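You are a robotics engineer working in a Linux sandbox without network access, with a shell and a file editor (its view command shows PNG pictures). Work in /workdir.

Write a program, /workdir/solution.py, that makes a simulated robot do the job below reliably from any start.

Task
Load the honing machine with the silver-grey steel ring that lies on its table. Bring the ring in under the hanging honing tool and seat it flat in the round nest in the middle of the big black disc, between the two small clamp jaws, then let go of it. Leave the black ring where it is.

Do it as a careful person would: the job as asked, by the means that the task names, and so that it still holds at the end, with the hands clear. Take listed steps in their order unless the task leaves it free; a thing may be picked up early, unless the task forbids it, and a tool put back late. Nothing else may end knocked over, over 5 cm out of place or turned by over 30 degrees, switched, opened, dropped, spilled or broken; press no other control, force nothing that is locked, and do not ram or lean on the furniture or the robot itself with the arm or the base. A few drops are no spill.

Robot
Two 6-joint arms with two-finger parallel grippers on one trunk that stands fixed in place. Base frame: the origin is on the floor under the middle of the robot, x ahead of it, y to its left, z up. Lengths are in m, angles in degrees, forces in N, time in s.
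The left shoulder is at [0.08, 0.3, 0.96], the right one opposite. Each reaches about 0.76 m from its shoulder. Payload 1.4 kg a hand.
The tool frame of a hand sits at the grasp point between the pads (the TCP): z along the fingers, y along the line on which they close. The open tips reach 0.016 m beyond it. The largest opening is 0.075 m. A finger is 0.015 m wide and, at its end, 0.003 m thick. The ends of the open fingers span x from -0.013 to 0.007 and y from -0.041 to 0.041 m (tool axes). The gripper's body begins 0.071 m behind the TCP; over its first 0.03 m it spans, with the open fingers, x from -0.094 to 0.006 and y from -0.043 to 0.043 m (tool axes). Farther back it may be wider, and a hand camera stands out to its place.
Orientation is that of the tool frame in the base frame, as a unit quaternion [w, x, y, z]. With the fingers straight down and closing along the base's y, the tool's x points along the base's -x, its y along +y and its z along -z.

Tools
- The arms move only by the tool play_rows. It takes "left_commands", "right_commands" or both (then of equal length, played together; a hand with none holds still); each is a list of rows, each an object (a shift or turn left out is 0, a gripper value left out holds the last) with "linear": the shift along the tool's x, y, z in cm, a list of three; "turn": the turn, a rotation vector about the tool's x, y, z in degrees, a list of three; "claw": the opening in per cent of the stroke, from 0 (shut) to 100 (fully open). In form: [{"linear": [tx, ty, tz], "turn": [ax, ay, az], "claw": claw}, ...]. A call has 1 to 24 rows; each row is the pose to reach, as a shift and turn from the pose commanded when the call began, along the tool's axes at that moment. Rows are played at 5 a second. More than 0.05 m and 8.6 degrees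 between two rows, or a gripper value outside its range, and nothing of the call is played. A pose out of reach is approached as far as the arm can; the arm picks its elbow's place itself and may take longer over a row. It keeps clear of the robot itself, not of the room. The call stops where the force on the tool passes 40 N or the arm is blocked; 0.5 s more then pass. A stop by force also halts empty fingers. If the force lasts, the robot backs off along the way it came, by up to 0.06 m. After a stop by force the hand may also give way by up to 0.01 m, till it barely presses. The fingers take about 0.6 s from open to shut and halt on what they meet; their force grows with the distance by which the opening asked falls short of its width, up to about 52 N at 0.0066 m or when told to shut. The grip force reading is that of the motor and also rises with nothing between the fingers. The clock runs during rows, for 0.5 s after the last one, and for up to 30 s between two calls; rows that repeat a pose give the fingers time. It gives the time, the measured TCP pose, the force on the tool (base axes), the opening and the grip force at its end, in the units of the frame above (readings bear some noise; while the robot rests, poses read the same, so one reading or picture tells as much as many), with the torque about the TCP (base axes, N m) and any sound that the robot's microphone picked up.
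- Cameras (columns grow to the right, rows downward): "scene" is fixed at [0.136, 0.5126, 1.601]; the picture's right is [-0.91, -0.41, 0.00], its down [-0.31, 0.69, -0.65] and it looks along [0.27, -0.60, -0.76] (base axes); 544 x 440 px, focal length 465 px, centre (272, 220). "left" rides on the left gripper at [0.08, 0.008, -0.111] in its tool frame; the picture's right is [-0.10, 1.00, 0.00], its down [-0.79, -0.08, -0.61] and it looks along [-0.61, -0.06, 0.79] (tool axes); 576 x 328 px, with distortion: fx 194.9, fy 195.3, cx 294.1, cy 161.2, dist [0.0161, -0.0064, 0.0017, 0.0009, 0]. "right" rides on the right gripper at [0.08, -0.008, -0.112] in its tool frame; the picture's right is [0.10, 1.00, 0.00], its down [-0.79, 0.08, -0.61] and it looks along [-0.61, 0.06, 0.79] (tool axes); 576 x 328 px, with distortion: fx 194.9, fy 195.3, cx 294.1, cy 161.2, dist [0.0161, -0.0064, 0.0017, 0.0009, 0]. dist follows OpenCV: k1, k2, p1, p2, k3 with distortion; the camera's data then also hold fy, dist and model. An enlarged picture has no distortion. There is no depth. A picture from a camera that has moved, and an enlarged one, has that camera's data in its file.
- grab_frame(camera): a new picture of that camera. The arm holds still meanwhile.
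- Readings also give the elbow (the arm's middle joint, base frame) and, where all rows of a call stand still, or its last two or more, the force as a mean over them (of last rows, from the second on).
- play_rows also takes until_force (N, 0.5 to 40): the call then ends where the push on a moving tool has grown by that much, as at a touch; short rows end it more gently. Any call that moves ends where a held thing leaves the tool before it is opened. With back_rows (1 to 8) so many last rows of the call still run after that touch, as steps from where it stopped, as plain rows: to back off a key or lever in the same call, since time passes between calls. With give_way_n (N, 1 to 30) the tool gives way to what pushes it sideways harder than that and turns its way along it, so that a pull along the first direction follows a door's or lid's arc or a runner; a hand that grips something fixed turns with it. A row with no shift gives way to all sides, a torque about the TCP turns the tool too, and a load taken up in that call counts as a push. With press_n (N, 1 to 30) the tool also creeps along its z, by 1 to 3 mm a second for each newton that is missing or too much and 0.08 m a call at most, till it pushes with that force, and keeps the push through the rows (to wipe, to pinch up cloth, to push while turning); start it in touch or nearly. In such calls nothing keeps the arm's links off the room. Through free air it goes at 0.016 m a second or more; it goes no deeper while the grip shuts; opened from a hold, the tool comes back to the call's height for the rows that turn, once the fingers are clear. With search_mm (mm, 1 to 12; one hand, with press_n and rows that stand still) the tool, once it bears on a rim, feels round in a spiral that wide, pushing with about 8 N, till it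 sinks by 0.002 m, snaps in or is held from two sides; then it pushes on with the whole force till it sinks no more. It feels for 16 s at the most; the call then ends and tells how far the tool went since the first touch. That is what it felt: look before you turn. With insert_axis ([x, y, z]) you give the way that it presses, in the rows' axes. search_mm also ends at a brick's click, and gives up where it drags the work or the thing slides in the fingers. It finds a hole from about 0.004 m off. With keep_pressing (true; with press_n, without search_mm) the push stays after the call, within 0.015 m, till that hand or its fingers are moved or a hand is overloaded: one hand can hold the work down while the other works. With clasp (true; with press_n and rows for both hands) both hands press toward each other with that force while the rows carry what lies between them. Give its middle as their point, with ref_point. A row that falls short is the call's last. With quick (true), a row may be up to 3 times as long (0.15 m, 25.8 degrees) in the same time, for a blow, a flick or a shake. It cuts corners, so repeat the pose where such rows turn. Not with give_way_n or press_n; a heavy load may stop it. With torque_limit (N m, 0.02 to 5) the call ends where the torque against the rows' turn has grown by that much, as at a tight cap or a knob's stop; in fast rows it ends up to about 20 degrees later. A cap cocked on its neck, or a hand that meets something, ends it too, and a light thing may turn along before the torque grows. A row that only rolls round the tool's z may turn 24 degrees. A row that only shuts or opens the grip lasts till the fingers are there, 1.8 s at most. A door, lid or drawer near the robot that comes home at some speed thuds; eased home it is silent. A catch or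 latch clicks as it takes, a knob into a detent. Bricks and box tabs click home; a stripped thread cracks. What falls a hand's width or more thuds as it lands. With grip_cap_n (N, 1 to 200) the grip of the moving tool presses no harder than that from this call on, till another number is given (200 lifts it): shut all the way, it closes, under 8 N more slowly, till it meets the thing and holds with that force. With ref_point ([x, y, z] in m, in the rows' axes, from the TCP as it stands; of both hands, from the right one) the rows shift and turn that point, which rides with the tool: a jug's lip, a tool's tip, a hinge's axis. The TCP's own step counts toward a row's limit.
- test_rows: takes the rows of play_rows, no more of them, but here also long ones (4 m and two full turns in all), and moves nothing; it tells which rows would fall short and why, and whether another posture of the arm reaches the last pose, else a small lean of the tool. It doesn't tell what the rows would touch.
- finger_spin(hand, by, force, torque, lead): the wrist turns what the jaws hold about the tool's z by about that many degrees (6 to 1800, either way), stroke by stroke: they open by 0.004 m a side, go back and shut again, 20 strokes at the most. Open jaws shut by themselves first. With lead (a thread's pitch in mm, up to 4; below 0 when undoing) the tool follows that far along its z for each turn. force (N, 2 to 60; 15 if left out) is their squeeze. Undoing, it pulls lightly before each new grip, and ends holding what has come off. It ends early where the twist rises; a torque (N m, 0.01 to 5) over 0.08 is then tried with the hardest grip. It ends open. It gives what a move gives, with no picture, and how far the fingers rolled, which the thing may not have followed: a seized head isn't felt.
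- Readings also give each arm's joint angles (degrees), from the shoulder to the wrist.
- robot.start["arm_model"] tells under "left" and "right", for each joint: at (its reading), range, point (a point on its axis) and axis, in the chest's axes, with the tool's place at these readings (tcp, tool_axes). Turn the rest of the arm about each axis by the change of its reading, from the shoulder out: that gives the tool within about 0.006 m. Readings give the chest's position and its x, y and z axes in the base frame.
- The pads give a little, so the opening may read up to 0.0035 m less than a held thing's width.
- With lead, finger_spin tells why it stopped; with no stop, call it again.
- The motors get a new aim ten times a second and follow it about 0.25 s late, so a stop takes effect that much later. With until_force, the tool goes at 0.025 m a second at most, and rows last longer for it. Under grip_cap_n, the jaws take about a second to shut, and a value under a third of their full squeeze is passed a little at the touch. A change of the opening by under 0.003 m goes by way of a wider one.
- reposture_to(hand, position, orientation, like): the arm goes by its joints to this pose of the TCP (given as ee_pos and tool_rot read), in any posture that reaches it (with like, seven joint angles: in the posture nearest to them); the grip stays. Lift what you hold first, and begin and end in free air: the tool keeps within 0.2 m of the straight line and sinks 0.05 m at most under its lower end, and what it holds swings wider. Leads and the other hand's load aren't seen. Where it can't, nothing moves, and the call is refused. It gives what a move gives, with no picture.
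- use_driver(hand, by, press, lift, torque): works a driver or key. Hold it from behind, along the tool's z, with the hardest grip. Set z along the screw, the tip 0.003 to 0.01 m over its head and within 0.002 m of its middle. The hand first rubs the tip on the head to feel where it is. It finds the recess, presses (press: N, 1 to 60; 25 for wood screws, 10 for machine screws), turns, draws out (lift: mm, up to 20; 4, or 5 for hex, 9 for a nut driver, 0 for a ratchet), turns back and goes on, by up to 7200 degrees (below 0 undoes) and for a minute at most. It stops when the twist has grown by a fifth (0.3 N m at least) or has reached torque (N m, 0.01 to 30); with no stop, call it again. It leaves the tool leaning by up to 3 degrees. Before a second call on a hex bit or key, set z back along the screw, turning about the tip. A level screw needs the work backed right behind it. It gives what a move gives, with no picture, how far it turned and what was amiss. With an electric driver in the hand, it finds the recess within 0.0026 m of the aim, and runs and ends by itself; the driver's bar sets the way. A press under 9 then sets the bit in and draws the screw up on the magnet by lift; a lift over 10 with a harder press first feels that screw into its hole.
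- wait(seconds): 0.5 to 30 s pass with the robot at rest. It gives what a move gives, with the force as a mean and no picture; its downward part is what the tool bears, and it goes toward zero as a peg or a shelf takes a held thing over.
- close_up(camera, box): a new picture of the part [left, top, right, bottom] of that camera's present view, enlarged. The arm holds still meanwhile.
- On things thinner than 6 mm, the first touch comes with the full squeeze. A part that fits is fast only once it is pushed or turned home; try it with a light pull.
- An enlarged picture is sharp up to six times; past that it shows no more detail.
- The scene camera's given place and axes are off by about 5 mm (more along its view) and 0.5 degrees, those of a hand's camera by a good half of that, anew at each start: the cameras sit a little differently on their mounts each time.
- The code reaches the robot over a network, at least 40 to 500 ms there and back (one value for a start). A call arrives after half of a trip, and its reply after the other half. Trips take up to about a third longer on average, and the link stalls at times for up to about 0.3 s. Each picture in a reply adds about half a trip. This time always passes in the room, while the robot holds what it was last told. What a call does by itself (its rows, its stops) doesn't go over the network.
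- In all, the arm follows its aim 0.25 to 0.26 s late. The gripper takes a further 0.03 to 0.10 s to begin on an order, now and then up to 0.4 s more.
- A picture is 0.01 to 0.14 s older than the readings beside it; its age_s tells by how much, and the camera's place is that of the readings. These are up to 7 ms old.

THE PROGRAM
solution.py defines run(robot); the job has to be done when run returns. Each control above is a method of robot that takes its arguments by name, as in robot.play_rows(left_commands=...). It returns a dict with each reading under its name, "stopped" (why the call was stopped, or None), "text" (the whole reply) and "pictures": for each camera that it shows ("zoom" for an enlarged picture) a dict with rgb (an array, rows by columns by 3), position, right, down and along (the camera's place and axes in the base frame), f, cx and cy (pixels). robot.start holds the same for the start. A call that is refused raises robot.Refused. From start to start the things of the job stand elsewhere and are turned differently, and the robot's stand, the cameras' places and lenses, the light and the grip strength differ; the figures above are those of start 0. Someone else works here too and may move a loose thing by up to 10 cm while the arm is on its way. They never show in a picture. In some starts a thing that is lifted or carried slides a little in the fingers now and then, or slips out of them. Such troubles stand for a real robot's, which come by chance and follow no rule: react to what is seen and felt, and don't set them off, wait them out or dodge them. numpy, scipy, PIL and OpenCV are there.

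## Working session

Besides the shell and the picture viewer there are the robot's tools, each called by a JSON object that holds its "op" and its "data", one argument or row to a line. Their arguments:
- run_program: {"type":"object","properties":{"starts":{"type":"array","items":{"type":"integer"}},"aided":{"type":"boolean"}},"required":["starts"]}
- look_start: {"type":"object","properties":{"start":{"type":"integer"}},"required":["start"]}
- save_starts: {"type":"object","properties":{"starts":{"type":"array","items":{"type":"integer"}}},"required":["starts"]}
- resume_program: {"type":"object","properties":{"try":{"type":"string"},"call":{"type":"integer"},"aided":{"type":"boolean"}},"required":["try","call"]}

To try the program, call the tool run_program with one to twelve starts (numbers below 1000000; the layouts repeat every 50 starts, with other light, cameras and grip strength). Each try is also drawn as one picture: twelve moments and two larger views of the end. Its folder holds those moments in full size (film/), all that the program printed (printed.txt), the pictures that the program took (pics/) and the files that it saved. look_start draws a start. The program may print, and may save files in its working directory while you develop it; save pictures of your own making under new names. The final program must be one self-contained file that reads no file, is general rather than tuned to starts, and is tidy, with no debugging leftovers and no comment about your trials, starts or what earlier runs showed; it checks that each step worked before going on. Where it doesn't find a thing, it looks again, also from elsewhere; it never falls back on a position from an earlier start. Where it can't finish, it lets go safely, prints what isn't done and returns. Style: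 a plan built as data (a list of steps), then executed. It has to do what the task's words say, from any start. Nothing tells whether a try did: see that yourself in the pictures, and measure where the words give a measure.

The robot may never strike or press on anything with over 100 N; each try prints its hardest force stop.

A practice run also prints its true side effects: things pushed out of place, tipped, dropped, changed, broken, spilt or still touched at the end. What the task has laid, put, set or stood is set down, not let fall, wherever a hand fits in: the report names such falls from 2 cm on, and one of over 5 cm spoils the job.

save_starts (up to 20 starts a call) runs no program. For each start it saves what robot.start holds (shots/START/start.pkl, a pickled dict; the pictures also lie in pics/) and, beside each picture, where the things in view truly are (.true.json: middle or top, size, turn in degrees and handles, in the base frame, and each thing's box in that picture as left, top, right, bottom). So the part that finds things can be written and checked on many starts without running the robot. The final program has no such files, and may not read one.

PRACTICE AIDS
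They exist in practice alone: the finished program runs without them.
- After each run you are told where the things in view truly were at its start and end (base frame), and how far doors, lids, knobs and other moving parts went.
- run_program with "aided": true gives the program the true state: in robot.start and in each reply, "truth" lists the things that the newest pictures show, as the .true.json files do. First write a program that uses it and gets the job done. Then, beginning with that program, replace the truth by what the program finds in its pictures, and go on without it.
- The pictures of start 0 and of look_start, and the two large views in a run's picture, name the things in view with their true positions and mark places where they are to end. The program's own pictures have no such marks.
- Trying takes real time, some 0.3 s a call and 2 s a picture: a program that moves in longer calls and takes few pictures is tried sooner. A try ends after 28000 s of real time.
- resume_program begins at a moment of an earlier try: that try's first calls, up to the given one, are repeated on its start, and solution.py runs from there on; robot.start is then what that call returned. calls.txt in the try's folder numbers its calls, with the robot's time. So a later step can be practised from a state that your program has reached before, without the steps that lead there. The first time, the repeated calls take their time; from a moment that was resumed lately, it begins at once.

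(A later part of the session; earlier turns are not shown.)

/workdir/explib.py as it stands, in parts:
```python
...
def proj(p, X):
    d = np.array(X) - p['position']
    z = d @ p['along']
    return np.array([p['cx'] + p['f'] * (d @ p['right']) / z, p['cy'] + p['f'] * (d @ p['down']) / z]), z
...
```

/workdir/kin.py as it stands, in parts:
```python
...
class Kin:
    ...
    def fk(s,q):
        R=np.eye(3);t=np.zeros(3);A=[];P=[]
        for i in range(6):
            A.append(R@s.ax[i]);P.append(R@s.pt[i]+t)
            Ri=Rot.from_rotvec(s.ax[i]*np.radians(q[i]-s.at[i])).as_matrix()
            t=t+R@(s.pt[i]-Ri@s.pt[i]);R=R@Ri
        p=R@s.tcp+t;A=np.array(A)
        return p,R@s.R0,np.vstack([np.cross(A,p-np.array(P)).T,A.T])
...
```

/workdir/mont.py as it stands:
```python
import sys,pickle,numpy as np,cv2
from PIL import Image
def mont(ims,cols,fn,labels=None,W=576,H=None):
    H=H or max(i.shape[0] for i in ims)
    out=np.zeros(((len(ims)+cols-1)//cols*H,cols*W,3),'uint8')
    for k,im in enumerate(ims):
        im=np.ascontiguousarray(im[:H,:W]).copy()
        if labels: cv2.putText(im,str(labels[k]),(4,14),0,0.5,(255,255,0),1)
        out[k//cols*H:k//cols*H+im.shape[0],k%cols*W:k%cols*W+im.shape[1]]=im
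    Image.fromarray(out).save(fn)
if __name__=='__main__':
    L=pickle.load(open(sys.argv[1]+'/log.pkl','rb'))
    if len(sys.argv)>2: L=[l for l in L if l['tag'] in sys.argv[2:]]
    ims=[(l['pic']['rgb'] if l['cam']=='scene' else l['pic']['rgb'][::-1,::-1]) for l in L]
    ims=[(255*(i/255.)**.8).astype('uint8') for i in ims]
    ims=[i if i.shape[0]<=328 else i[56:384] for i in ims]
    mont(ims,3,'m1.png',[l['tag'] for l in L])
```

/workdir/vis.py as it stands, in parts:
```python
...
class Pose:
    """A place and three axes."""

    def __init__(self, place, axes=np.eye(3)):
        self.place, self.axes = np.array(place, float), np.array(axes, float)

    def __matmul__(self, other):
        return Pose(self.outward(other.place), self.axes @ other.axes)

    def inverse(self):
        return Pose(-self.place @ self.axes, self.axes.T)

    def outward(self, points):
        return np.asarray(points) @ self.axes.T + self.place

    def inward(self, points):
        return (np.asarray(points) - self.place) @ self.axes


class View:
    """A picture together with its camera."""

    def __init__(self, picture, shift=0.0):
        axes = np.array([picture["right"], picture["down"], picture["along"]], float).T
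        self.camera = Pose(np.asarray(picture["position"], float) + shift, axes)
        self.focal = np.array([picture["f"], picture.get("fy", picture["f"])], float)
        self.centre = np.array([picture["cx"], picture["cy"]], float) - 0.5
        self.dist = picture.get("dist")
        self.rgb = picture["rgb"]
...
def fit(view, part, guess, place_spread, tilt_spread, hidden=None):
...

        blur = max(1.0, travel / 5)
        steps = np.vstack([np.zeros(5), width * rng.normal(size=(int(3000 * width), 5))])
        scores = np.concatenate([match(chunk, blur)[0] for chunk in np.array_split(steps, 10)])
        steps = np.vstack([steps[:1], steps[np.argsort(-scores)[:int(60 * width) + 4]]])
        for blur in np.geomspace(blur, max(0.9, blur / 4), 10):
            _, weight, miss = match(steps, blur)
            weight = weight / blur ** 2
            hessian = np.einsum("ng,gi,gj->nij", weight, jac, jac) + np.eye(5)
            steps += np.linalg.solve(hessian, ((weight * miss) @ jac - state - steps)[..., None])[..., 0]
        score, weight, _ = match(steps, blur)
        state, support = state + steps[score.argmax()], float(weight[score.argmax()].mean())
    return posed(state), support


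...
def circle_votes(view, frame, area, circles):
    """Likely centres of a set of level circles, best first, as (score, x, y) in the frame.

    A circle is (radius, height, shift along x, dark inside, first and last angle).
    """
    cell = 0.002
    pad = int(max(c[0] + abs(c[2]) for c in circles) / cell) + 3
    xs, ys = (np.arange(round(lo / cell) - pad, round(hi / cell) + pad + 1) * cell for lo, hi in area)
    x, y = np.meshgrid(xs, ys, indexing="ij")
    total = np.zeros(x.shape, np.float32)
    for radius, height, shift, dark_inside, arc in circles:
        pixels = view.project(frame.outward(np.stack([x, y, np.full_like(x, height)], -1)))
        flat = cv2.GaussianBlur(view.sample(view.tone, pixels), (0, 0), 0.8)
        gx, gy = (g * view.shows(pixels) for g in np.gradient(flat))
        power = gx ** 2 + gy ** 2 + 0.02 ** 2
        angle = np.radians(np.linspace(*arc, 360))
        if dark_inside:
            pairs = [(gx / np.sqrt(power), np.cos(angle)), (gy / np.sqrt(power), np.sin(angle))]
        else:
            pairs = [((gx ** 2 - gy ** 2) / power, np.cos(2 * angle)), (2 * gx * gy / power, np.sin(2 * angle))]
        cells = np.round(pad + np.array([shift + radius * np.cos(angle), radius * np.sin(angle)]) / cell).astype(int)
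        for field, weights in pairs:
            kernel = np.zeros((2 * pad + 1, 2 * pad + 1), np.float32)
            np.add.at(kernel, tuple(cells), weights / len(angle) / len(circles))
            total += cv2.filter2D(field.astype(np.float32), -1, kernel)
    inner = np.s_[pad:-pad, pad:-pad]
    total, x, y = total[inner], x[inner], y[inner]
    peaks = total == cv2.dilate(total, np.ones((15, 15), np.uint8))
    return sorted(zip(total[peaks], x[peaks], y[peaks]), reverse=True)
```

View /workdir/m1.png

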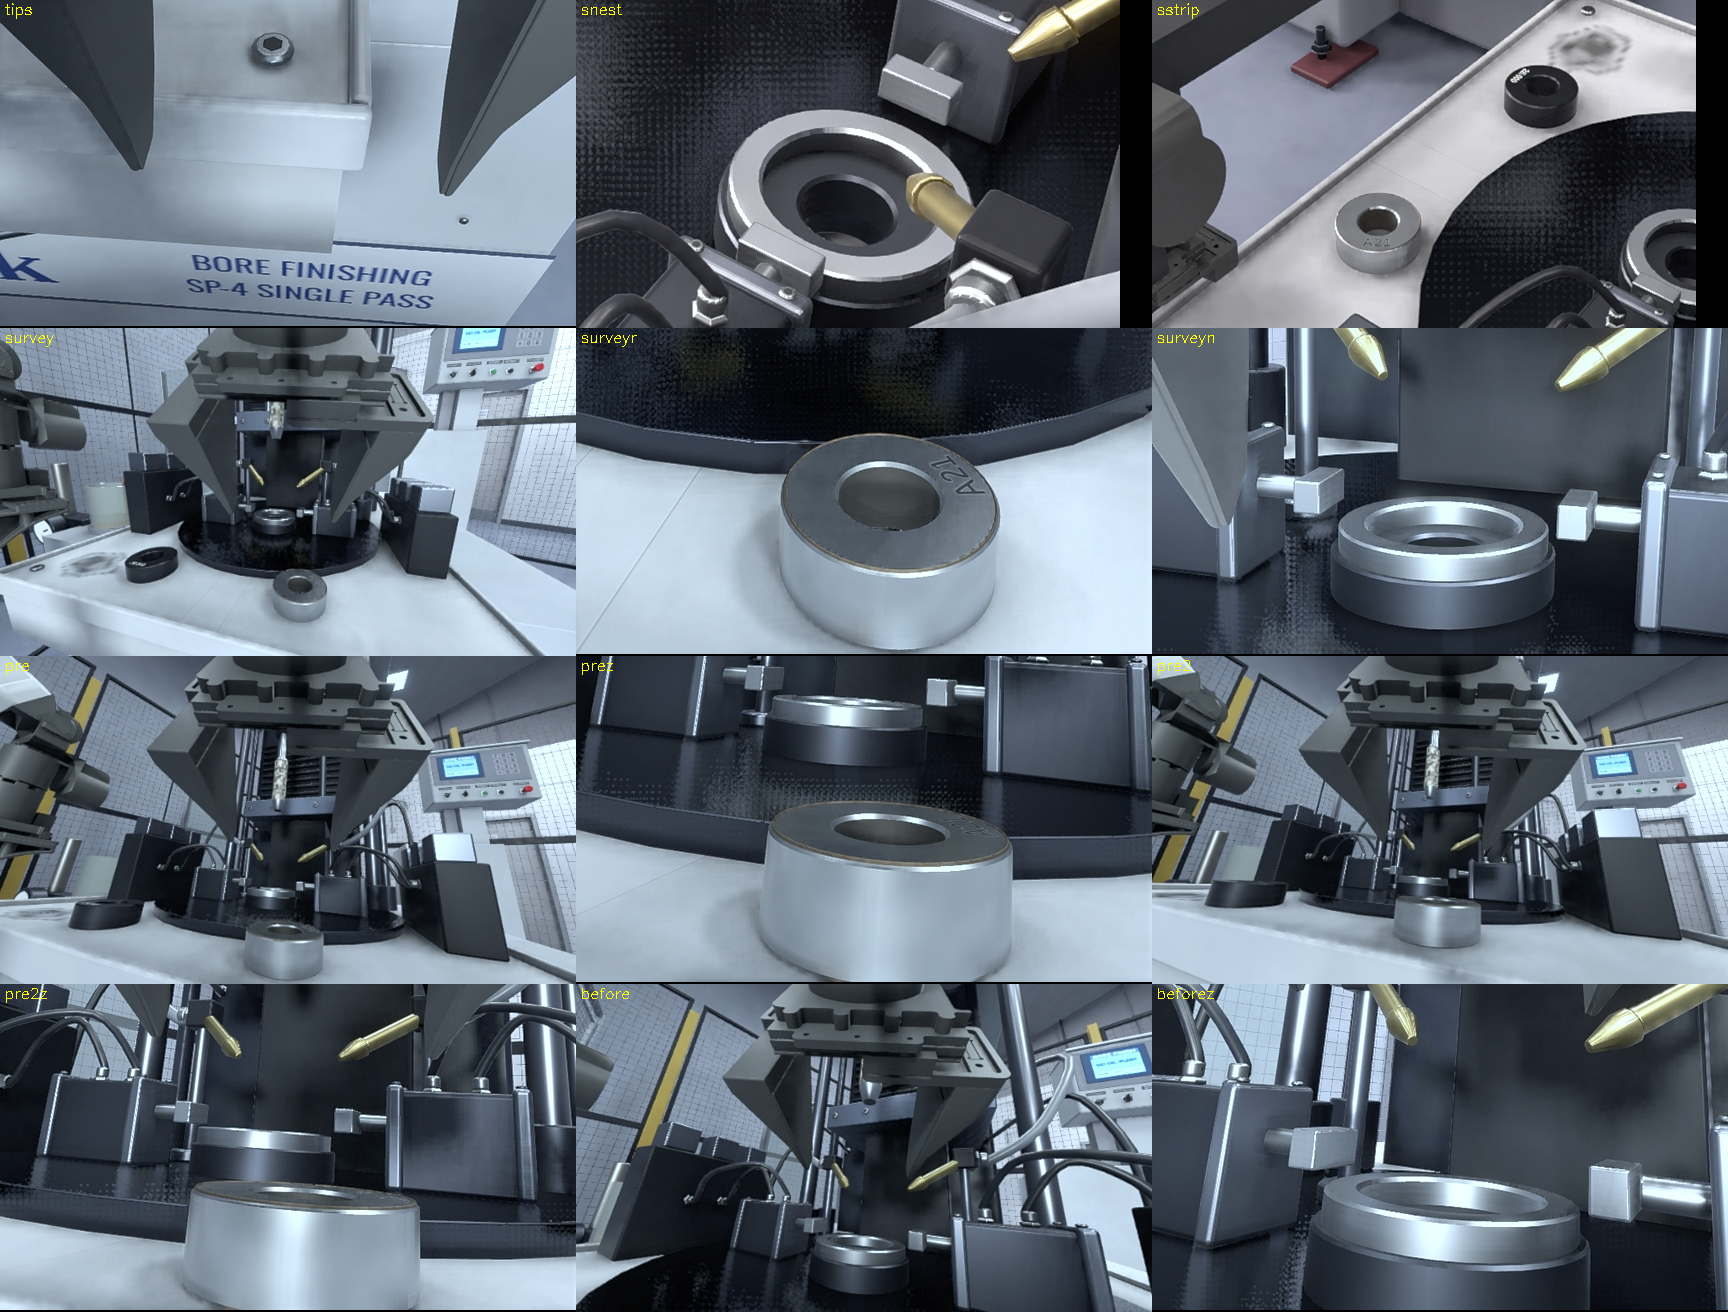

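```bash
cd /workdir; python3 mont.py runs/006_start16 lift liftz before beforez over overz overs at ats; python3 - <<'E'
import pickle,numpy as np
np.set_printoptions(precision=2,suppress=True,linewidth=200)
for r in ['007_start16']:
    s,side,D=pickle.load(open(f'runs/{r}/data.pkl','rb'))
    print(s['arm_model'][side])
    for d in D: print(d['tag'],d['t'],d['q'],d['qc']-d['q'],d['F'])
E
```

```text
{'at': [0.3, 26.75, 0.0, 93.21, 59.96, 89.61, -0.3], 'range': [[-148.0, 173.0], [-88.0, 118.0], [0.0, 0.0], [2.0, 175.0], [-88.0, 88.0], [2.0, 178.0], [-118.0, 118.0]], 'point': [[0.06, 0.3, -0.0409], [0.08, 0.2999, 0.0], [0.08, 0.2999, 0.0], [0.1988, 0.2992, 0.2358], [0.441, 0.298, 0.1654], [0.4806, 0.2978, 0.0914], [0.4412, 0.2978, 0.0561]], 'axis': [[0.0, 0.0, -1.0], [0.0052, 1.0, 0.0], [0.0, 0.0, 0.0], [0.0052, 1.0, 0.0], [0.0052, 1.0, 0.0], [1.0, -0.0052, 0.0014], [-0.0013, 0.0069, 1.0]], 'slides': [False, False, False, False, False, False, False], 'tcp': [0.3974, 0.2973, -0.075], 'tool_axes': [[-0.9999, 0.0105, -0.0014], [0.0105, 0.9999, -0.0069], [0.0013, -0.0069, -1.0]]}
start 0.0 [ 0.3 26.7 93.2 60.  89.6 -0.3] [ 0.    0.05  0.01 -0.04  0.01  0.  ] [0.2, -1.1, -0.3]
up 2.2 [  0.5  -3.1 110.9  42.8  90.2   0.4] [ 0.06 -0.4   0.55 -0.72  0.14  0.06] [2.8, 0.3, 0.2]
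pre 6.1 [36.9 23.5 95.9 -3.2 90.   0.4] [-0.05  0.94 -1.06 -0.62  0.08 -0.39] [-4.6, 4.2, -0.4]
pre 7.2 [36.9 24.8 94.8 -4.  90.2  0.2] [-0.08  0.99 -1.4   0.12 -0.06 -0.54] [-3.5, 2.2, -0.3]
pre 8.2 [36.8 25.1 93.9 -3.7 89.9 -0.1] [-0.06  0.77 -1.06  0.6   0.07 -0.42] [-3.5, 2.6, -0.9]
free 9.2 [36.9 25.  93.6 -3.7 90.5  0.3] [ 0.14  0.57 -0.46 -0.2   0.27 -0.02] [-1.3, 2.0, -0.4]
free 10.4 [37.3 25.  93.6 -4.4 91.4  1. ] [ 0.04  0.27 -0.16 -0.3   0.17  0.08] [-2.4, 2.3, -0.1]
free 11.5 [37.5 25.  93.5 -4.5 92.2  1.8] [ 0.14 -0.03  0.24 -1.    0.17  0.08] [0.7, 0.1, 0.3]
free 12.5 [37.6 25.  93.5 -5.2 92.6  2.2] [ 0.34 -0.33  0.54 -1.1   0.57  0.48] [1.2, -0.2, 0.0]
free 13.6 [38.1 25.  93.7 -6.3 93.7  3.1] [ 0.14 -0.63  0.64 -0.8   0.27  0.38] [3.5, -1.7, 0.6]
free 14.6 [38.3 24.9 94.  -7.3 94.3  4. ] [ 0.24 -0.83  0.64 -0.6   0.47  0.28] [4.6, -2.7, 0.2]
free 15.7 [38.1 24.9 94.1 -7.3 94.   3.6] [ 0.14 -0.53  0.24  0.2  -0.03 -0.12] [6.0, -4.4, 1.1]
free 16.7 [38.1 24.9 94.1 -6.1 93.4  3. ] [-0.16 -0.23 -0.06 -0.2  -0.23 -0.32] [-1.7, 0.5, -1.7]
free 17.8 [37.9 25.  94.  -6.  92.7  2.1] [-0.26 -0.03 -0.26  0.5  -0.33 -0.22] [-2.5, 1.3, -1.2]
free 18.8 [37.5 25.  93.9 -5.2 92.1  1.5] [-0.16  0.27 -0.46  0.5  -0.53 -0.42] [-3.8, 2.2, -0.5]
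free 19.9 [37.3 25.  93.9 -4.8 91.3  0.7] [-0.26  0.57 -0.76  0.9  -0.53 -0.42] [-2.9, 1.7, -0.7]
free 20.9 [36.8 25.2 93.4 -3.3 90.1 -0.1] [-0.06  0.67 -0.56  0.2  -0.13 -0.42] [-5.5, 2.2, -2.0]
free 22.0 [36.8 25.3 93.4 -3.  89.8 -0.9] [-0.36  0.87 -0.86  0.7  -0.63 -0.42] [-3.0, 1.7, -0.3]
free 23.0 [36.3 25.7 93.1 -2.  88.6 -1.9] [-0.16  0.77 -0.86  0.5  -0.23 -0.22] [-8.1, 5.6, -1.7]
free 24.1 [35.8 26.  92.8 -1.4 87.5 -2.5] [ 0.04  0.77 -0.86  0.7   0.07 -0.42] [-3.3, 2.0, -0.8]
free 25.1 [36.  26.  92.7 -1.3 87.8 -2.3] [ 0.14  0.47 -0.46 -0.2   0.57  0.18] [-2.5, 1.3, -0.4]
free 26.2 [36.1 25.9 92.7 -1.9 88.4 -1.5] [ 0.34  0.27 -0.16 -0.4   0.77  0.18] [-0.5, 0.2, -0.9]
free 27.2 [36.4 25.9 92.9 -2.8 89.5 -0.8] [ 0.34 -0.03 -0.06 -0.3   0.47  0.28] [2.7, -0.9, 1.3]
freewait 28.9 [36.5 25.9 92.9 -2.8 89.5 -0.8] [ 0.24 -0.03 -0.06 -0.3   0.47  0.28] [2.7, -1.1, 0.4]
freewait 30.5 [36.5 25.9 92.9 -2.8 89.5 -0.8] [ 0.24 -0.03 -0.06 -0.3   0.47  0.28] [1.9, -2.1, 0.9]
freewait 32.2 [36.5 25.9 92.9 -2.8 89.5 -0.8] [ 0.24 -0.03 -0.06 -0.3   0.47  0.28] [2.9, -1.4, 0.0]
pre2 33.6 [ 36.8  30.2 102.5 -17.8  90.   -0.2] [0.29 0.39 0.1  0.18 0.5  0.45] [1.1, -0.1, 2.1]
pre2 34.7 [ 36.9  30.5 102.8 -17.6  90.3   0.1] [ 0.17  0.5  -0.07  0.58  0.2   0.4 ] [-0.3, 0.3, 2.5]
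pre2 35.7 [ 36.8  30.8 102.8 -16.8  90.1   0.1] [ 0.13  0.33 -0.24  0.07  0.1   0.26] [-1.0, -0.2, 0.0]
at 37.0 [ 37.   33.8 104.1 -21.9  90.2   0.1] [-0.08  0.68  0.56 -0.96 -0.18  0.12] [-0.3, 0.3, 2.1]
at 38.0 [ 36.9  34.1 105.  -23.   90.2   0.1] [-0.17  0.7   0.55 -1.07 -0.44 -0.02] [0.0, -0.3, 2.3]
at 39.1 [ 36.8  34.2 105.2 -23.7  89.8   0. ] [-0.14  0.67  0.26 -0.51 -0.33 -0.1 ] [-0.5, 0.1, 1.6]
lift 42.4 [36.8 29.3 98.8 -4.4 89.9 -0.1] [-0.08 -2.57 -1.33 -3.49  0.12  0.08] [0.5, -0.9, -7.1]
lift 43.9 [36.7 25.9 97.3 -5.7 90.1  0. ] [ 0.01 -2.33 -1.54 -4.99 -0.    0.15] [-0.5, 0.1, -5.9]
lift 44.9 [36.8 25.9 97.3 -7.4 90.   0.1] [-0.03 -2.12 -1.78 -4.78 -0.1   0.08] [1.3, -0.1, -5.6]
lift 46.0 [36.8 25.9 97.3 -7.4 90.1  0.1] [ 0.04 -1.84 -2.06 -4.56 -0.21 -0.05] [0.3, 0.7, -5.7]
load 47.3 [37.1 25.9 97.2 -7.7 90.7  0.7] [ 0.04 -2.14 -1.66 -5.06 -0.01  0.15] [1.8, -1.6, -5.3]
load 48.3 [37.3 25.8 97.2 -8.6 91.1  1. ] [ 0.14 -2.34 -1.36 -4.96  0.39  0.65] [2.8, -0.6, -5.1]
load 49.4 [37.6 25.7 97.2 -9.3 92.1  2.2] [ 0.14 -2.54 -1.06 -5.06  0.19  0.25] [4.4, -3.2, -4.2]
load 50.4 [ 37.9  25.2  97.4 -10.   93.    2.9] [ 0.14 -2.34 -0.96 -5.16  0.09  0.35] [5.9, -2.9, -3.5]
load 51.5 [ 38.2  24.9  97.7 -10.9  93.4   3.5] [ 0.14 -2.34 -0.96 -5.06  0.49  0.55] [5.4, -2.2, -4.0]
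load 52.5 [ 38.4  24.8  97.8 -11.2  94.    4.5] [ 0.24 -2.54 -0.76 -5.56  0.69  0.35] [4.9, -2.7, -3.3]
load 53.6 [ 38.3  24.8  98.  -11.5  94.    4.4] [ 0.04 -2.24 -1.26 -4.46 -0.11 -0.35] [4.7, -2.9, -3.1]
load 54.6 [ 38.1  24.8  98.  -11.   93.1   3.5] [-0.06 -1.94 -1.56 -4.16 -0.01 -0.25] [-1.5, 1.1, -4.5]
load 55.7 [ 37.9  24.8  98.  -10.3  92.6   2.8] [-0.16 -1.64 -1.86 -4.06 -0.31 -0.35] [-1.8, 0.6, -4.5]
load 56.8 [37.5 24.8 97.8 -9.8 91.6  1.8] [-0.06 -1.34 -1.96 -3.76 -0.11 -0.15] [-2.5, 2.3, -5.5]
load 57.8 [37.2 24.9 96.8 -8.3 90.7  1.1] [-0.06 -1.14 -1.26 -4.46 -0.01 -0.25] [-4.4, 2.4, -4.7]
load 58.9 [37.1 24.9 96.8 -7.9 90.2  0.5] [-0.26 -0.84 -1.56 -4.06 -0.31 -0.45] [-5.0, 3.3, -5.2]
load 59.9 [36.7 25.2 96.5 -7.2 89.5 -0.5] [-0.16 -0.84 -1.56 -3.96 -0.41 -0.25] [-8.6, 5.0, -6.3]
load 61.0 [36.5 25.5 96.5 -6.5 88.8 -1.3] [-0.26 -0.84 -1.86 -3.86 -0.51 -0.25] [-5.2, 3.8, -3.6]
load 62.0 [36.2 25.8 96.  -5.7 87.9 -2.1] [-0.26 -0.84 -1.66 -3.86 -0.41 -0.25] [-5.3, 2.4, -4.8]
load 63.1 [36.3 25.7 96.  -5.7 88.3 -2. ] [-0.06 -1.04 -1.36 -4.66 -0.01  0.45] [-2.7, 2.0, -4.4]
load 64.1 [36.5 25.7 96.  -6.1 88.9 -1.3] [ 0.04 -1.34 -1.06 -5.06  0.19  0.55] [-0.9, -0.3, -3.1]
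load 65.2 [36.6 25.7 96.  -6.8 89.6 -0.4] [ 0.24 -1.64 -0.76 -5.16  0.29  0.45] [-1.8, 1.9, -3.3]
loadwait 66.8 [36.6 25.7 96.  -6.8 89.5 -0.4] [ 0.24 -1.64 -0.76 -5.16  0.39  0.45] [1.2, 0.9, -3.1]
loadwait 68.5 [36.6 25.7 96.  -6.8 89.5 -0.4] [ 0.24 -1.64 -0.76 -5.16  0.39  0.45] [1.9, -0.3, -3.5]
loadwait 70.1 [36.6 25.7 96.  -6.8 89.5 -0.4] [ 0.24 -1.64 -0.76 -5.16  0.39  0.45] [0.9, -1.0, -3.6]
```

View /workdir/m1.png

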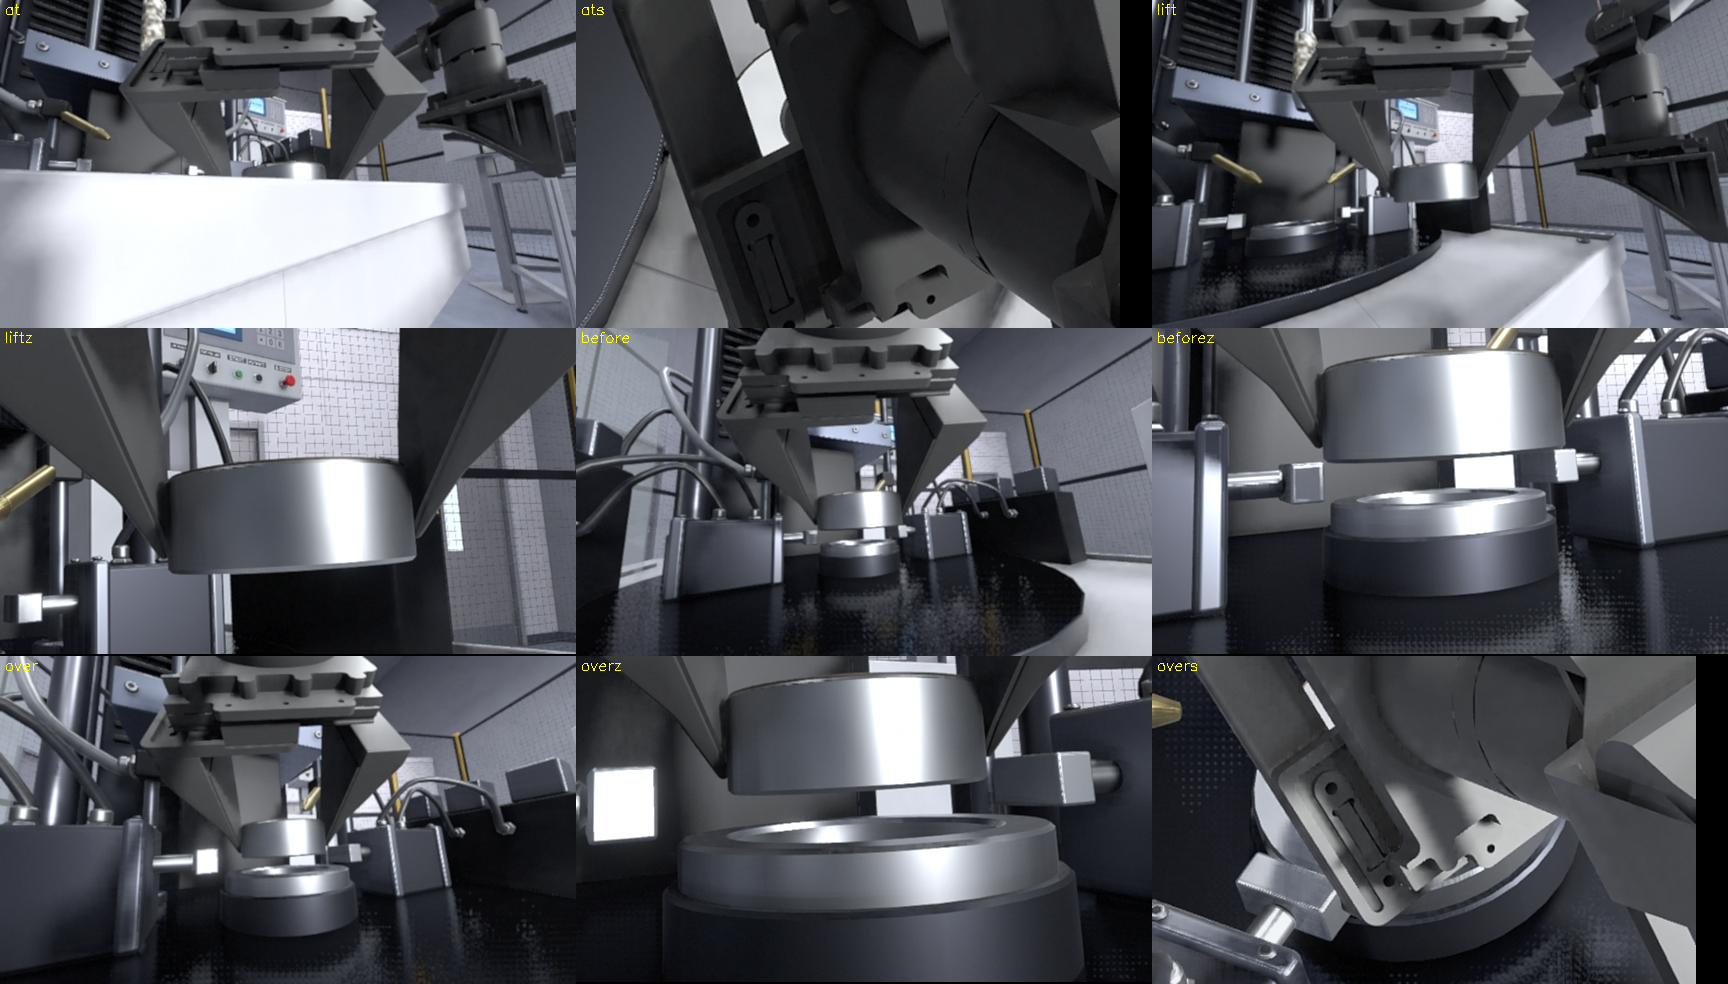

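```bash
cd /workdir; mkdir -p src; cat > src/a_vision.py <<'E'
"""Load the honing machine: seat the silver-grey ring in the nest under the honing tool.

The ring and the nest are found by fitting their edges to camera pictures. The hand comes in steeply
slanted, so that it passes under the honing tool, and is steered by what its own camera sees.
Lengths are in m and angles in degrees unless a table says otherwise.
"""

from collections import namedtuple
from itertools import product

import cv2
import numpy as np
from scipy.spatial.transform import Rotation

# ---------------------------------------------------------------------------------------- geometry

UP = np.array([0.0, 0.0, 1.0])


def unit(v):
    return v / np.maximum(np.linalg.norm(v, axis=-1, keepdims=True), 1e-12)


def turn(vector):
    """Rotation matrix of a rotation vector."""
    return cv2.Rodrigues(np.radians(np.array(vector, float)))[0]


def turn_of(matrix):
    """Rotation vector of a rotation matrix."""
    return Rotation.from_matrix(matrix).as_rotvec(degrees=True)


def bearing(vector):
    return np.degrees(np.arctan2(vector[1], vector[0]))


def hand_axes(yaw, slant):
    """Tool axes with the fingers slanted from straight down towards the yaw, closing level."""
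    return turn([0, 0, yaw]) @ turn([0, 180 - slant, 0])


class Pose:
    """A place and three axes."""

    def __init__(self, place, axes=np.eye(3)):
        self.place, self.axes = np.array(place, float), np.array(axes, float)

    def __matmul__(self, other):
        return Pose(self.outward(other.place), self.axes @ other.axes)

    def inverse(self):
        return Pose(-self.place @ self.axes, self.axes.T)

    def outward(self, points):
        return np.asarray(points) @ self.axes.T + self.place

    def inward(self, points):
        return (np.asarray(points) - self.place) @ self.axes

    def shifted(self, shift):
        return Pose(self.place + shift, self.axes)

    def tilt(self):
        return np.degrees(np.arccos(np.clip(self.axes[2, 2], -1, 1)))


# ------------------------------------------------------------------------------------------ vision

class View:
    """A picture together with its camera."""

    def __init__(self, picture, shift=0.0):
        axes = np.array([picture["right"], picture["down"], picture["along"]], float).T
        self.camera = Pose(np.asarray(picture["position"], float) + shift, axes)
        self.dist = picture.get("dist")
        self.focal = np.array([picture["f"], picture.get("fy", picture["f"])], float)
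        self.centre = np.array([picture["cx"], picture["cy"]], float) - (0.5 if self.dist is None else 0.0)
        self.grey = np.asarray(picture["rgb"], np.float32).mean(axis=2)
        self.tone = cv2.GaussianBlur(np.log(self.grey + 30.0), (0, 0), 0.6)
        self.size = np.array(self.grey.shape[::-1])

    def project(self, points):
        local = self.camera.inward(points)
        xy = np.clip(local[..., :2] / np.maximum(local[..., 2:], 1e-3), -2.0, 2.0)
        if self.dist is not None:
            k1, k2, p1, p2, k3 = self.dist
            x, y, r2 = xy[..., 0], xy[..., 1], (xy ** 2).sum(-1)
            gain = 1 + r2 * (k1 + r2 * (k2 + r2 * k3))
            xy = np.stack([x * gain + 2 * p1 * x * y + p2 * (r2 + 2 * x * x),
                           y * gain + 2 * p2 * x * y + p1 * (r2 + 2 * y * y)], -1)
        return xy * self.focal + self.centre

    def shows(self, pixels, margin=2):
        return ((pixels >= margin) & (pixels <= self.size - 1 - margin)).all(-1)

    def sample(self, image, pixels):
        flat = pixels.reshape(len(pixels), -1, 2).astype(np.float32)
        values = cv2.remap(image, flat, None, cv2.INTER_LINEAR, borderMode=cv2.BORDER_REPLICATE)
        return values.reshape(pixels.shape[:-1])

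    def box_round(self, points):
        """The box of the picture's shape that holds the points, enlarging six times at most."""
        pixels = self.project(points)
        low, high = pixels.min(0), pixels.max(0)
        size = self.size * np.clip(((high - low) / self.size).max(), 1 / 6, 0.9)
        corner = np.clip((low + high - size) / 2, 0, self.size - 1 - size)
        return [int(v) for v in (*corner, *(corner + size))]


def circle(radius, height, count=24, shift=0.0, arc=(0, 360)):
    angle = np.radians(np.linspace(*arc, count + 1))
    return np.c_[shift + radius * np.cos(angle), radius * np.sin(angle), np.full(count + 1, height)]


class Turned:
    """A round part, given in mm by its section (radius, height), its edge circles (radius, height),
    its walls (radius, bottom, top) and any further edge lines."""

    CELL = 0.00025

    def __init__(self, section, circles, walls, lines=()):
        self.walls, self.lines = walls, list(lines)
        for radius, height in circles:
            count = int(np.clip(radius * 1.2, 18, 90))
            self.lines.append(circle(radius * (1 + (np.pi / count) ** 2 / 3), height, count))
        section = np.array(section) / 1000
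        (self.radius, self.top), self.bottom = section.max(0), section[:, 1].min()
        self.low = self.bottom - 0.002
        cells = np.round((section - [0, self.low]) / self.CELL).astype(np.int32)
        mask = np.zeros(cells.max(0)[::-1] + 8, np.uint8)
        cv2.fillPoly(mask, [cells], 1)
        self.mask = cv2.erode(mask, np.ones((3, 3), np.uint8)) > 0

    def hull(self, margin):
        """Points that enclose the part with a margin."""
        return np.vstack([circle(self.radius + margin, z) for z in (self.bottom - margin, self.top + margin)])

    def hides(self, points, eye):
        """Which points this part hides from the eye, both in its own frame."""
        steps = np.r_[np.arange(0.0007, 0.01, 0.0007), np.arange(0.01, 0.14, 0.002)]
        ray = points[:, None] + unit(eye - points)[:, None] * steps[:, None]
        col = np.round(np.hypot(ray[..., 0], ray[..., 1]) / self.CELL).astype(int)
        row = np.round((ray[..., 2] - self.low) / self.CELL).astype(int)
        rows, cols = self.mask.shape
        return self.mask[row.clip(0, rows - 1), col.clip(0, cols - 1)].any(1)

    def edges(self, eye):
        """Starts and ends of the short edge pieces seen from the eye."""
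        lines = list(self.lines)
        for radius, bottom, top in self.walls:
            spread = np.arccos(min(1.0, radius / 1000 / np.hypot(*eye[:2])))
            for angle in np.arctan2(eye[1], eye[0]) + np.array([-spread, spread]):
                x, y = radius * np.cos(angle), radius * np.sin(angle)
                lines.append(np.linspace([x, y, bottom], [x, y, top], int((top - bottom) / 2.5) + 1))
        starts, ends = np.vstack([line[:-1] for line in lines]) / 1000, np.vstack([line[1:] for line in lines]) / 1000
        seen = ~self.hides((starts + ends) / 2, eye)
        return starts[seen], ends[seen]


class Fingers:
    """The outline of the open fingers in the tool frame, from that of one finger in mm."""

    def __init__(self, opening, outline):
        starts, ends = [], []
        for a, b in zip(outline[:-1], outline[1:]):
            line = np.linspace(a, b, int(np.linalg.norm(np.subtract(a, b)) / 2.5) + 2) / 1000 + [0, opening / 2, 0]
            starts += [line[:-1], line[:-1] * [1, -1, 1]]
            ends += [line[1:], line[1:] * [1, -1, 1]]
        self.starts, self.ends = np.vstack(starts), np.vstack(ends)

    def edges(self, eye):
        return self.starts, self.ends


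def edge_peaks(view, a, b, normal, reach):
    """Offsets and strengths of the contrast steps across the picture pieces from a to b."""
    offsets = np.arange(-reach - 2, reach + 3)
    along = a[:, None] + (b - a)[:, None] * np.linspace(0.05, 0.95, 8)[:, None]
    across = along[:, :, None] + normal[:, None, None] * offsets[:, None]
    profile = view.sample(view.tone, across).mean(1)
    slope = np.abs(profile[:, 2:] - profile[:, :-2]) / 2
    before, here, after = slope[:, :-2], slope[:, 1:-1], slope[:, 2:]
    peak = (here > before) & (here >= after) & (here > 0.004)
    shift = np.where(peak, 0.5 * (before - after) / np.minimum(before - 2 * here + after, -1e-9), 0)
    strength = np.where(peak, here / (here + 0.025), 0)
    best = np.argsort(-strength, axis=1)[:, :max(3, reach // 3)]
    return np.take_along_axis(offsets[2:-2] + shift, best, 1), np.take_along_axis(strength, best, 1)


def fit(view, part, guess, place_spread, tilt_spread, behind=()):
    """The pose near the guess at which the part's edges lie best on the picture's, and its support (0 to 1).

    The spreads tell how far off the guess may be; behind lists the (part, pose) that may hide it.
    """
    scale = np.r_[np.ones(3) * place_spread, np.ones(2) * tilt_spread]
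    rng = np.random.default_rng(0)

    def posed(x):
        return Pose(guess.place + x[:3] * scale[:3], guess.axes @ turn([*(x[3:] * scale[3:]), 0]))

    state, support = np.zeros(5), 0.0
    for width in (1.0, 0.35, 0.1, 0.03):
        pose = posed(state)
        starts, ends = part.edges(pose.inward(view.camera.place))
        middles = (starts + ends) / 2
        a, b, m = (view.project(pose.outward(p)) for p in (starts, ends, middles))
        keep = view.shows(m) & (np.linalg.norm(b - a, axis=1) > 0.2)
        for other, at in behind:
            keep &= ~other.hides(at.inward(pose.outward(middles)), at.inward(view.camera.place))
        if keep.sum() < 12:
            return guess, 0.0
        a, b, m, middles = a[keep], b[keep], m[keep], middles[keep]
        normal = unit(b - a)[:, ::-1] * [-1, 1]
        jac = np.stack([((view.project(posed(state + d).outward(middles)) - m) * normal).sum(1)
                        for d in 0.01 * np.eye(5)], 1) / 0.01
        travel = width * np.percentile(np.linalg.norm(jac, axis=1), 90)
        offsets, strength = edge_peaks(view, a, b, normal, int(np.clip(2.5 * travel, 5, 110)))

        def match(steps, blur):
            miss = offsets - (steps @ jac.T)[..., None]
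            pull = strength * np.exp(-0.5 * (miss / blur) ** 2)
            nearest = pull.argmax(-1)[..., None]
            weight = np.take_along_axis(pull, nearest, -1)[..., 0]
            score = weight.sum(-1) - 0.5 * ((state + steps) ** 2).sum(-1)
            return score, weight, np.take_along_axis(miss, nearest, -1)[..., 0]

        blur = max(1.0, travel / 5)
        steps = np.vstack([np.zeros(5), width * rng.normal(size=(int(3000 * width), 5))])
        scores = np.concatenate([match(chunk, blur)[0] for chunk in np.array_split(steps, 10)])
        steps = np.vstack([steps[:1], steps[np.argsort(-scores)[:int(60 * width) + 4]]])
        for blur in np.geomspace(blur, max(0.9, blur / 4), 10):
            _, weight, miss = match(steps, blur)
            weight = weight / blur ** 2
            hessian = np.einsum("ng,gi,gj->nij", weight, jac, jac) + np.eye(5)
            steps += np.linalg.solve(hessian, ((weight * miss) @ jac - state - steps)[..., None])[..., 0]
        score, weight, _ = match(steps, blur)
        state, support = state + steps[score.argmax()], float(weight[score.argmax()].mean())
    return posed(state), support


def circle_votes(view, frame, area, circles):
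    """Likely centres of a set of level circles, best first, as (score, x, y) in the frame.

    A circle is (radius, height, shift along x, dark inside, first and last angle).
    """
    cell = 0.002
    pad = int(max(c[0] + abs(c[2]) for c in circles) / cell) + 3
    xs, ys = (np.arange(round(lo / cell) - pad, round(hi / cell) + pad + 1) * cell for lo, hi in area)
    x, y = np.meshgrid(xs, ys, indexing="ij")
    total = np.zeros(x.shape, np.float32)
    for radius, height, shift, dark_inside, arc in circles:
        pixels = view.project(frame.outward(np.stack([x, y, np.full_like(x, height)], -1)))
        flat = cv2.GaussianBlur(view.sample(view.tone, pixels), (0, 0), 0.8)
        gx, gy = (g * view.shows(pixels) for g in np.gradient(flat))
        power = gx ** 2 + gy ** 2 + 0.02 ** 2
        angle = np.radians(np.linspace(*arc, 360))
        if dark_inside:
            pairs = [(gx / np.sqrt(power), np.cos(angle)), (gy / np.sqrt(power), np.sin(angle))]
        else:
            pairs = [((gx ** 2 - gy ** 2) / power, np.cos(2 * angle)), (2 * gx * gy / power, np.sin(2 * angle))]
        cells = np.round(pad + np.array([shift + radius * np.cos(angle), radius * np.sin(angle)]) / cell).astype(int)
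        for field, weights in pairs:
            kernel = np.zeros((2 * pad + 1, 2 * pad + 1), np.float32)
            np.add.at(kernel, tuple(cells), weights / len(angle) / len(circles))
            total += cv2.filter2D(field.astype(np.float32), -1, kernel)
    inner = np.s_[pad:-pad, pad:-pad]
    total, x, y = total[inner], x[inner], y[inner]
    peaks = total == cv2.dilate(total, np.ones((15, 15), np.uint8))
    return sorted(zip(total[peaks], x[peaks], y[peaks]), reverse=True)


E
cat > src/b_things.py <<'E'
# ------------------------------------------------------------------------- the shapes of the things
# The machine's frame has its origin in the middle of the nest's floor, x away from the robot, z up.
# A ring's frame has its origin in the middle of its lower face.

TABLE, DISC, RIM = -0.030, -0.018, 0.010
DISC_SHIFT, DISC_RADIUS = 0.05, 0.22
FULL = (0, 360)

RING = Turned(section=[(13.9, 1), (15, 0), (29.2, 0), (30, 0.9), (30, 21.1), (29.2, 22), (15, 22), (13.9, 21)],
              circles=[(29.25, 22), (30, 21.15), (14.9, 22), (13.9, 20.9), (30, 0.9), (29.15, 0)],
              walls=[(30, 1, 21)])
NEST_SHAPE = dict(section=[(17, -18), (47, -18), (47, -1), (46, 0), (44, 0), (44, 9), (43, 10), (33.4, 10),
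                           (32, 8.5), (32, 0), (17, 0)],
                  circles=[(42.9, 10), (43.9, 9), (33.35, 10), (31.85, 8.5), (31.85, 0), (43.9, 0), (46, 0),
                           (47, -1), (47, -18)],
                  walls=[(43.9, 0, 9), (47, -18, -1)])
NEST = Turned(**NEST_SHAPE)
NEST_ON_DISC = Turned(**NEST_SHAPE, lines=[circle(220, -30, 80, 50, (130, 230)), circle(220, -18, 80, 50, (115, 245))])
NEST_CIRCLES = [(DISC_RADIUS, (TABLE + DISC) / 2, DISC_SHIFT, True, (115, 245)),
                (0.044, RIM, 0, False, FULL), (0.033, RIM, 0, False, FULL)]

FINGER_OUTLINE = [(-19.7, 0, -0.7), (-9.3, 0, 11.3), (-4.7, 0, 16.2), (5.5, 0, 16), (6.3, 2.6, 16.3),
                  (5.8, 7.7, -10.7), (5.9, 14.7, -27.9)]
E
cat > dev.py <<'E'
import pickle,json,sys,time,glob
from mont import mont
for f in sorted(glob.glob('/workdir/src/[a-y]_*.py')): exec(compile(open(f).read(),f,'exec'))
np.set_printoptions(precision=2,suppress=True,linewidth=200)
def tr(truth,name):
    t=[t for t in truth if t['name']==name][0]; return np.array(t.get('centre',t.get('top')))
def draw(view,items,flip=False,S=1,rgb=None):
    im=(255*((view.grey[...,None].repeat(3,2) if rgb is None else rgb)/255.)**.7).astype('uint8')
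    if S!=1: im=cv2.resize(im,None,fx=S,fy=S,interpolation=cv2.INTER_CUBIC)
    im=np.ascontiguousarray(im)
    for k,(part,pose) in enumerate(items):
        a,b=part.edges(pose.inward(view.camera.place))
        for u in view.project(pose.outward((a+b)/2)):
            u=np.round((u+.5)*S-.5).astype(int)
            if 0<=u[0]<im.shape[1] and 0<=u[1]<im.shape[0]: im[u[1]:u[1]+2,u[0]:u[0]+2]=[(255,0,0),(0,255,0),(255,0,255)][k%3]
    return im[::-1,::-1] if flip else im
def logs(run,starts,tags):
    for s in starts:
        for l in pickle.load(open(f'runs/{run}_start{s}/log.pkl','rb')):
            if l['tag'] in tags: yield s,l
def tilt(p): return np.degrees(p.axes[:2,2])
E
cat > t7.py <<'E'
from dev import *
ims=[]
for s,l in logs('008',(0,3,5,10,15,27),('survey',)):
    v=View(l['pic']);n=tr(l['truth'],'honing nest')
    sups=[]
    for k in range(5):
        t=time.time()
        p,sup=fit(v,NEST_ON_DISC,Pose(n+np.random.default_rng(k).normal(size=3)*.01),0.018,3);print(s,round(sup,2),(1000*(p.place-n)).round().tolist(),tilt(p),round(time.time()-t,2))
    ims.append(draw(v,[(NEST_ON_DISC,p)],True,rgb=l['pic']['rgb']))
mont(ims,3,'m1.png')
for s,l in logs('006',(16,),('liftz','beforez','overz')):
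    v=View(l['pic']);n=tr(l['truth'],'honing nest');r=tr(l['truth'],'raw ring')-[0,0,.011]
    tool=Pose(l['p'],l['R'])
    g=Pose(l['p']+[0.004,-0.002,-0.022])
    p,sup=fit(v,RING,g,0.005,4);h=tool.inverse()@p
    print(l['tag'],sup,1000*h.place,np.degrees(h.axes[:,2]))
    if l['tag']!='liftz':
        q,sup=fit(v,NEST,Pose(n+p.place-r),0.008,3,[(RING,p)]);print('   nest',sup,1000*q.inward(p.place),1000*(r-n),tilt(q),tilt(p))
E
python3 t7.py; python3 - <<'E'
import pickle,numpy as np
exec(open('/workdir/explib.py').read());exec(open('/workdir/kin.py').read())
s,side,D=pickle.load(open('/workdir/runs/007_start16/data.pkl','rb'))
k=Kin(s,side)
for q,p in [([22.6,73.5,18.9,24.7,89.9,-0.1],[0.7194,0.0256,0.9359]),([22.5,72.9,19.8,24.4,89.8,-.1],[.719,.0259,.9379]),([34.2,54.2,18.9,86.3,90.7,1.8],[0.4691,0.0223,1.0025]),([22.4,40.3,80.1,-3.4,89.8,-.1],[0.639,0.0606,0.9409])]:
    print(1000*(k.fk(q)[0]-p))
E
```

```text
0 0.66 [-2.0, 4.0, -17.0] [2.62 1.16] 0.33
0 0.66 [-2.0, 4.0, -17.0] [2.58 1.16] 0.29
0 0.67 [-2.0, 4.0, -17.0] [2.61 1.16] 0.27
0 0.67 [-2.0, 4.0, -17.0] [2.58 1.15] 0.26
0 0.67 [-2.0, 4.0, -17.0] [2.59 1.16] 0.26
3 0.66 [2.0, -3.0, -28.0] [3.73 2.79] 0.27
3 0.66 [2.0, -3.0, -28.0] [3.72 2.79] 0.27
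3 0.66 [2.0, -3.0, -28.0] [3.73 2.79] 0.28
3 0.66 [2.0, -3.0, -28.0] [3.72 2.79] 0.25
3 0.66 [2.0, -3.0, -28.0] [3.72 2.8 ] 0.26
5 0.65 [5.0, -4.0, 2.0] [0.82 6.73] 0.25
5 0.65 [6.0, -4.0, 2.0] [0.82 6.72] 0.24
5 0.65 [6.0, -4.0, 2.0] [0.82 6.73] 0.23
5 0.65 [6.0, -4.0, 2.0] [0.83 6.71] 0.22
5 0.65 [5.0, -4.0, 2.0] [0.83 6.75] 0.31
10 0.63 [5.0, 15.0, -21.0] [ 3.41 -1.46] 0.34
10 0.63 [5.0, 15.0, -21.0] [ 3.42 -1.46] 0.34
10 0.63 [5.0, 15.0, -21.0] [ 3.42 -1.46] 0.33
10 0.5 [-11.0, 12.0, 4.0] [-1.22  0.86] 0.32
10 0.63 [5.0, 15.0, -21.0] [ 3.42 -1.46] 0.34
15 0.66 [5.0, 0.0, -4.0] [ 0.95 -0.74] 0.32
15 0.66 [5.0, 0.0, -4.0] [ 0.95 -0.75] 0.32
15 0.66 [5.0, 0.0, -4.0] [ 0.95 -0.74] 0.32
15 0.66 [5.0, 0.0, -4.0] [ 0.95 -0.74] 0.31
15 0.66 [5.0, 0.0, -4.0] [ 0.96 -0.74] 0.31
27 0.67 [4.0, 3.0, -16.0] [ 1.85 -0.47] 0.34
27 0.67 [5.0, 3.0, -16.0] [ 1.95 -0.47] 0.33
27 0.67 [5.0, 3.0, -16.0] [ 1.96 -0.46] 0.25
27 0.67 [5.0, 3.0, -16.0] [ 1.95 -0.46] 0.25
27 0.67 [5.0, 3.0, -16.0] [ 1.95 -0.46] 0.29
liftz 0.5457165256397087 [12.44  0.08 12.25] [-49.38  -1.62 -29.01]
beforez 0.5848897587152745 [13.62 -0.31 13.43] [-49.38  -1.59 -29.01]
   nest 0.6262784791117871 [-85.22  37.54  26.85] [-86.  37.  27.] [-2.06 -1.42] [-3.76 -0.19]
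overz 0.5644923366822913 [13.85 -0.44 13.21] [-49.47  -1.53 -28.86]
   nest 0.6532982126973615 [-5.36  4.07 20.07] [-6.  4. 20.] [-2.22 -1.42] [-3.43 -0.29]
[-0.0613808  -0.24868037  0.28970398]
[ 0.2038129   0.54256801 -0.35864977]
[0.20159394 0.32589551 0.25392095]
[0.01827552 0.23682737 0.08845197]
```

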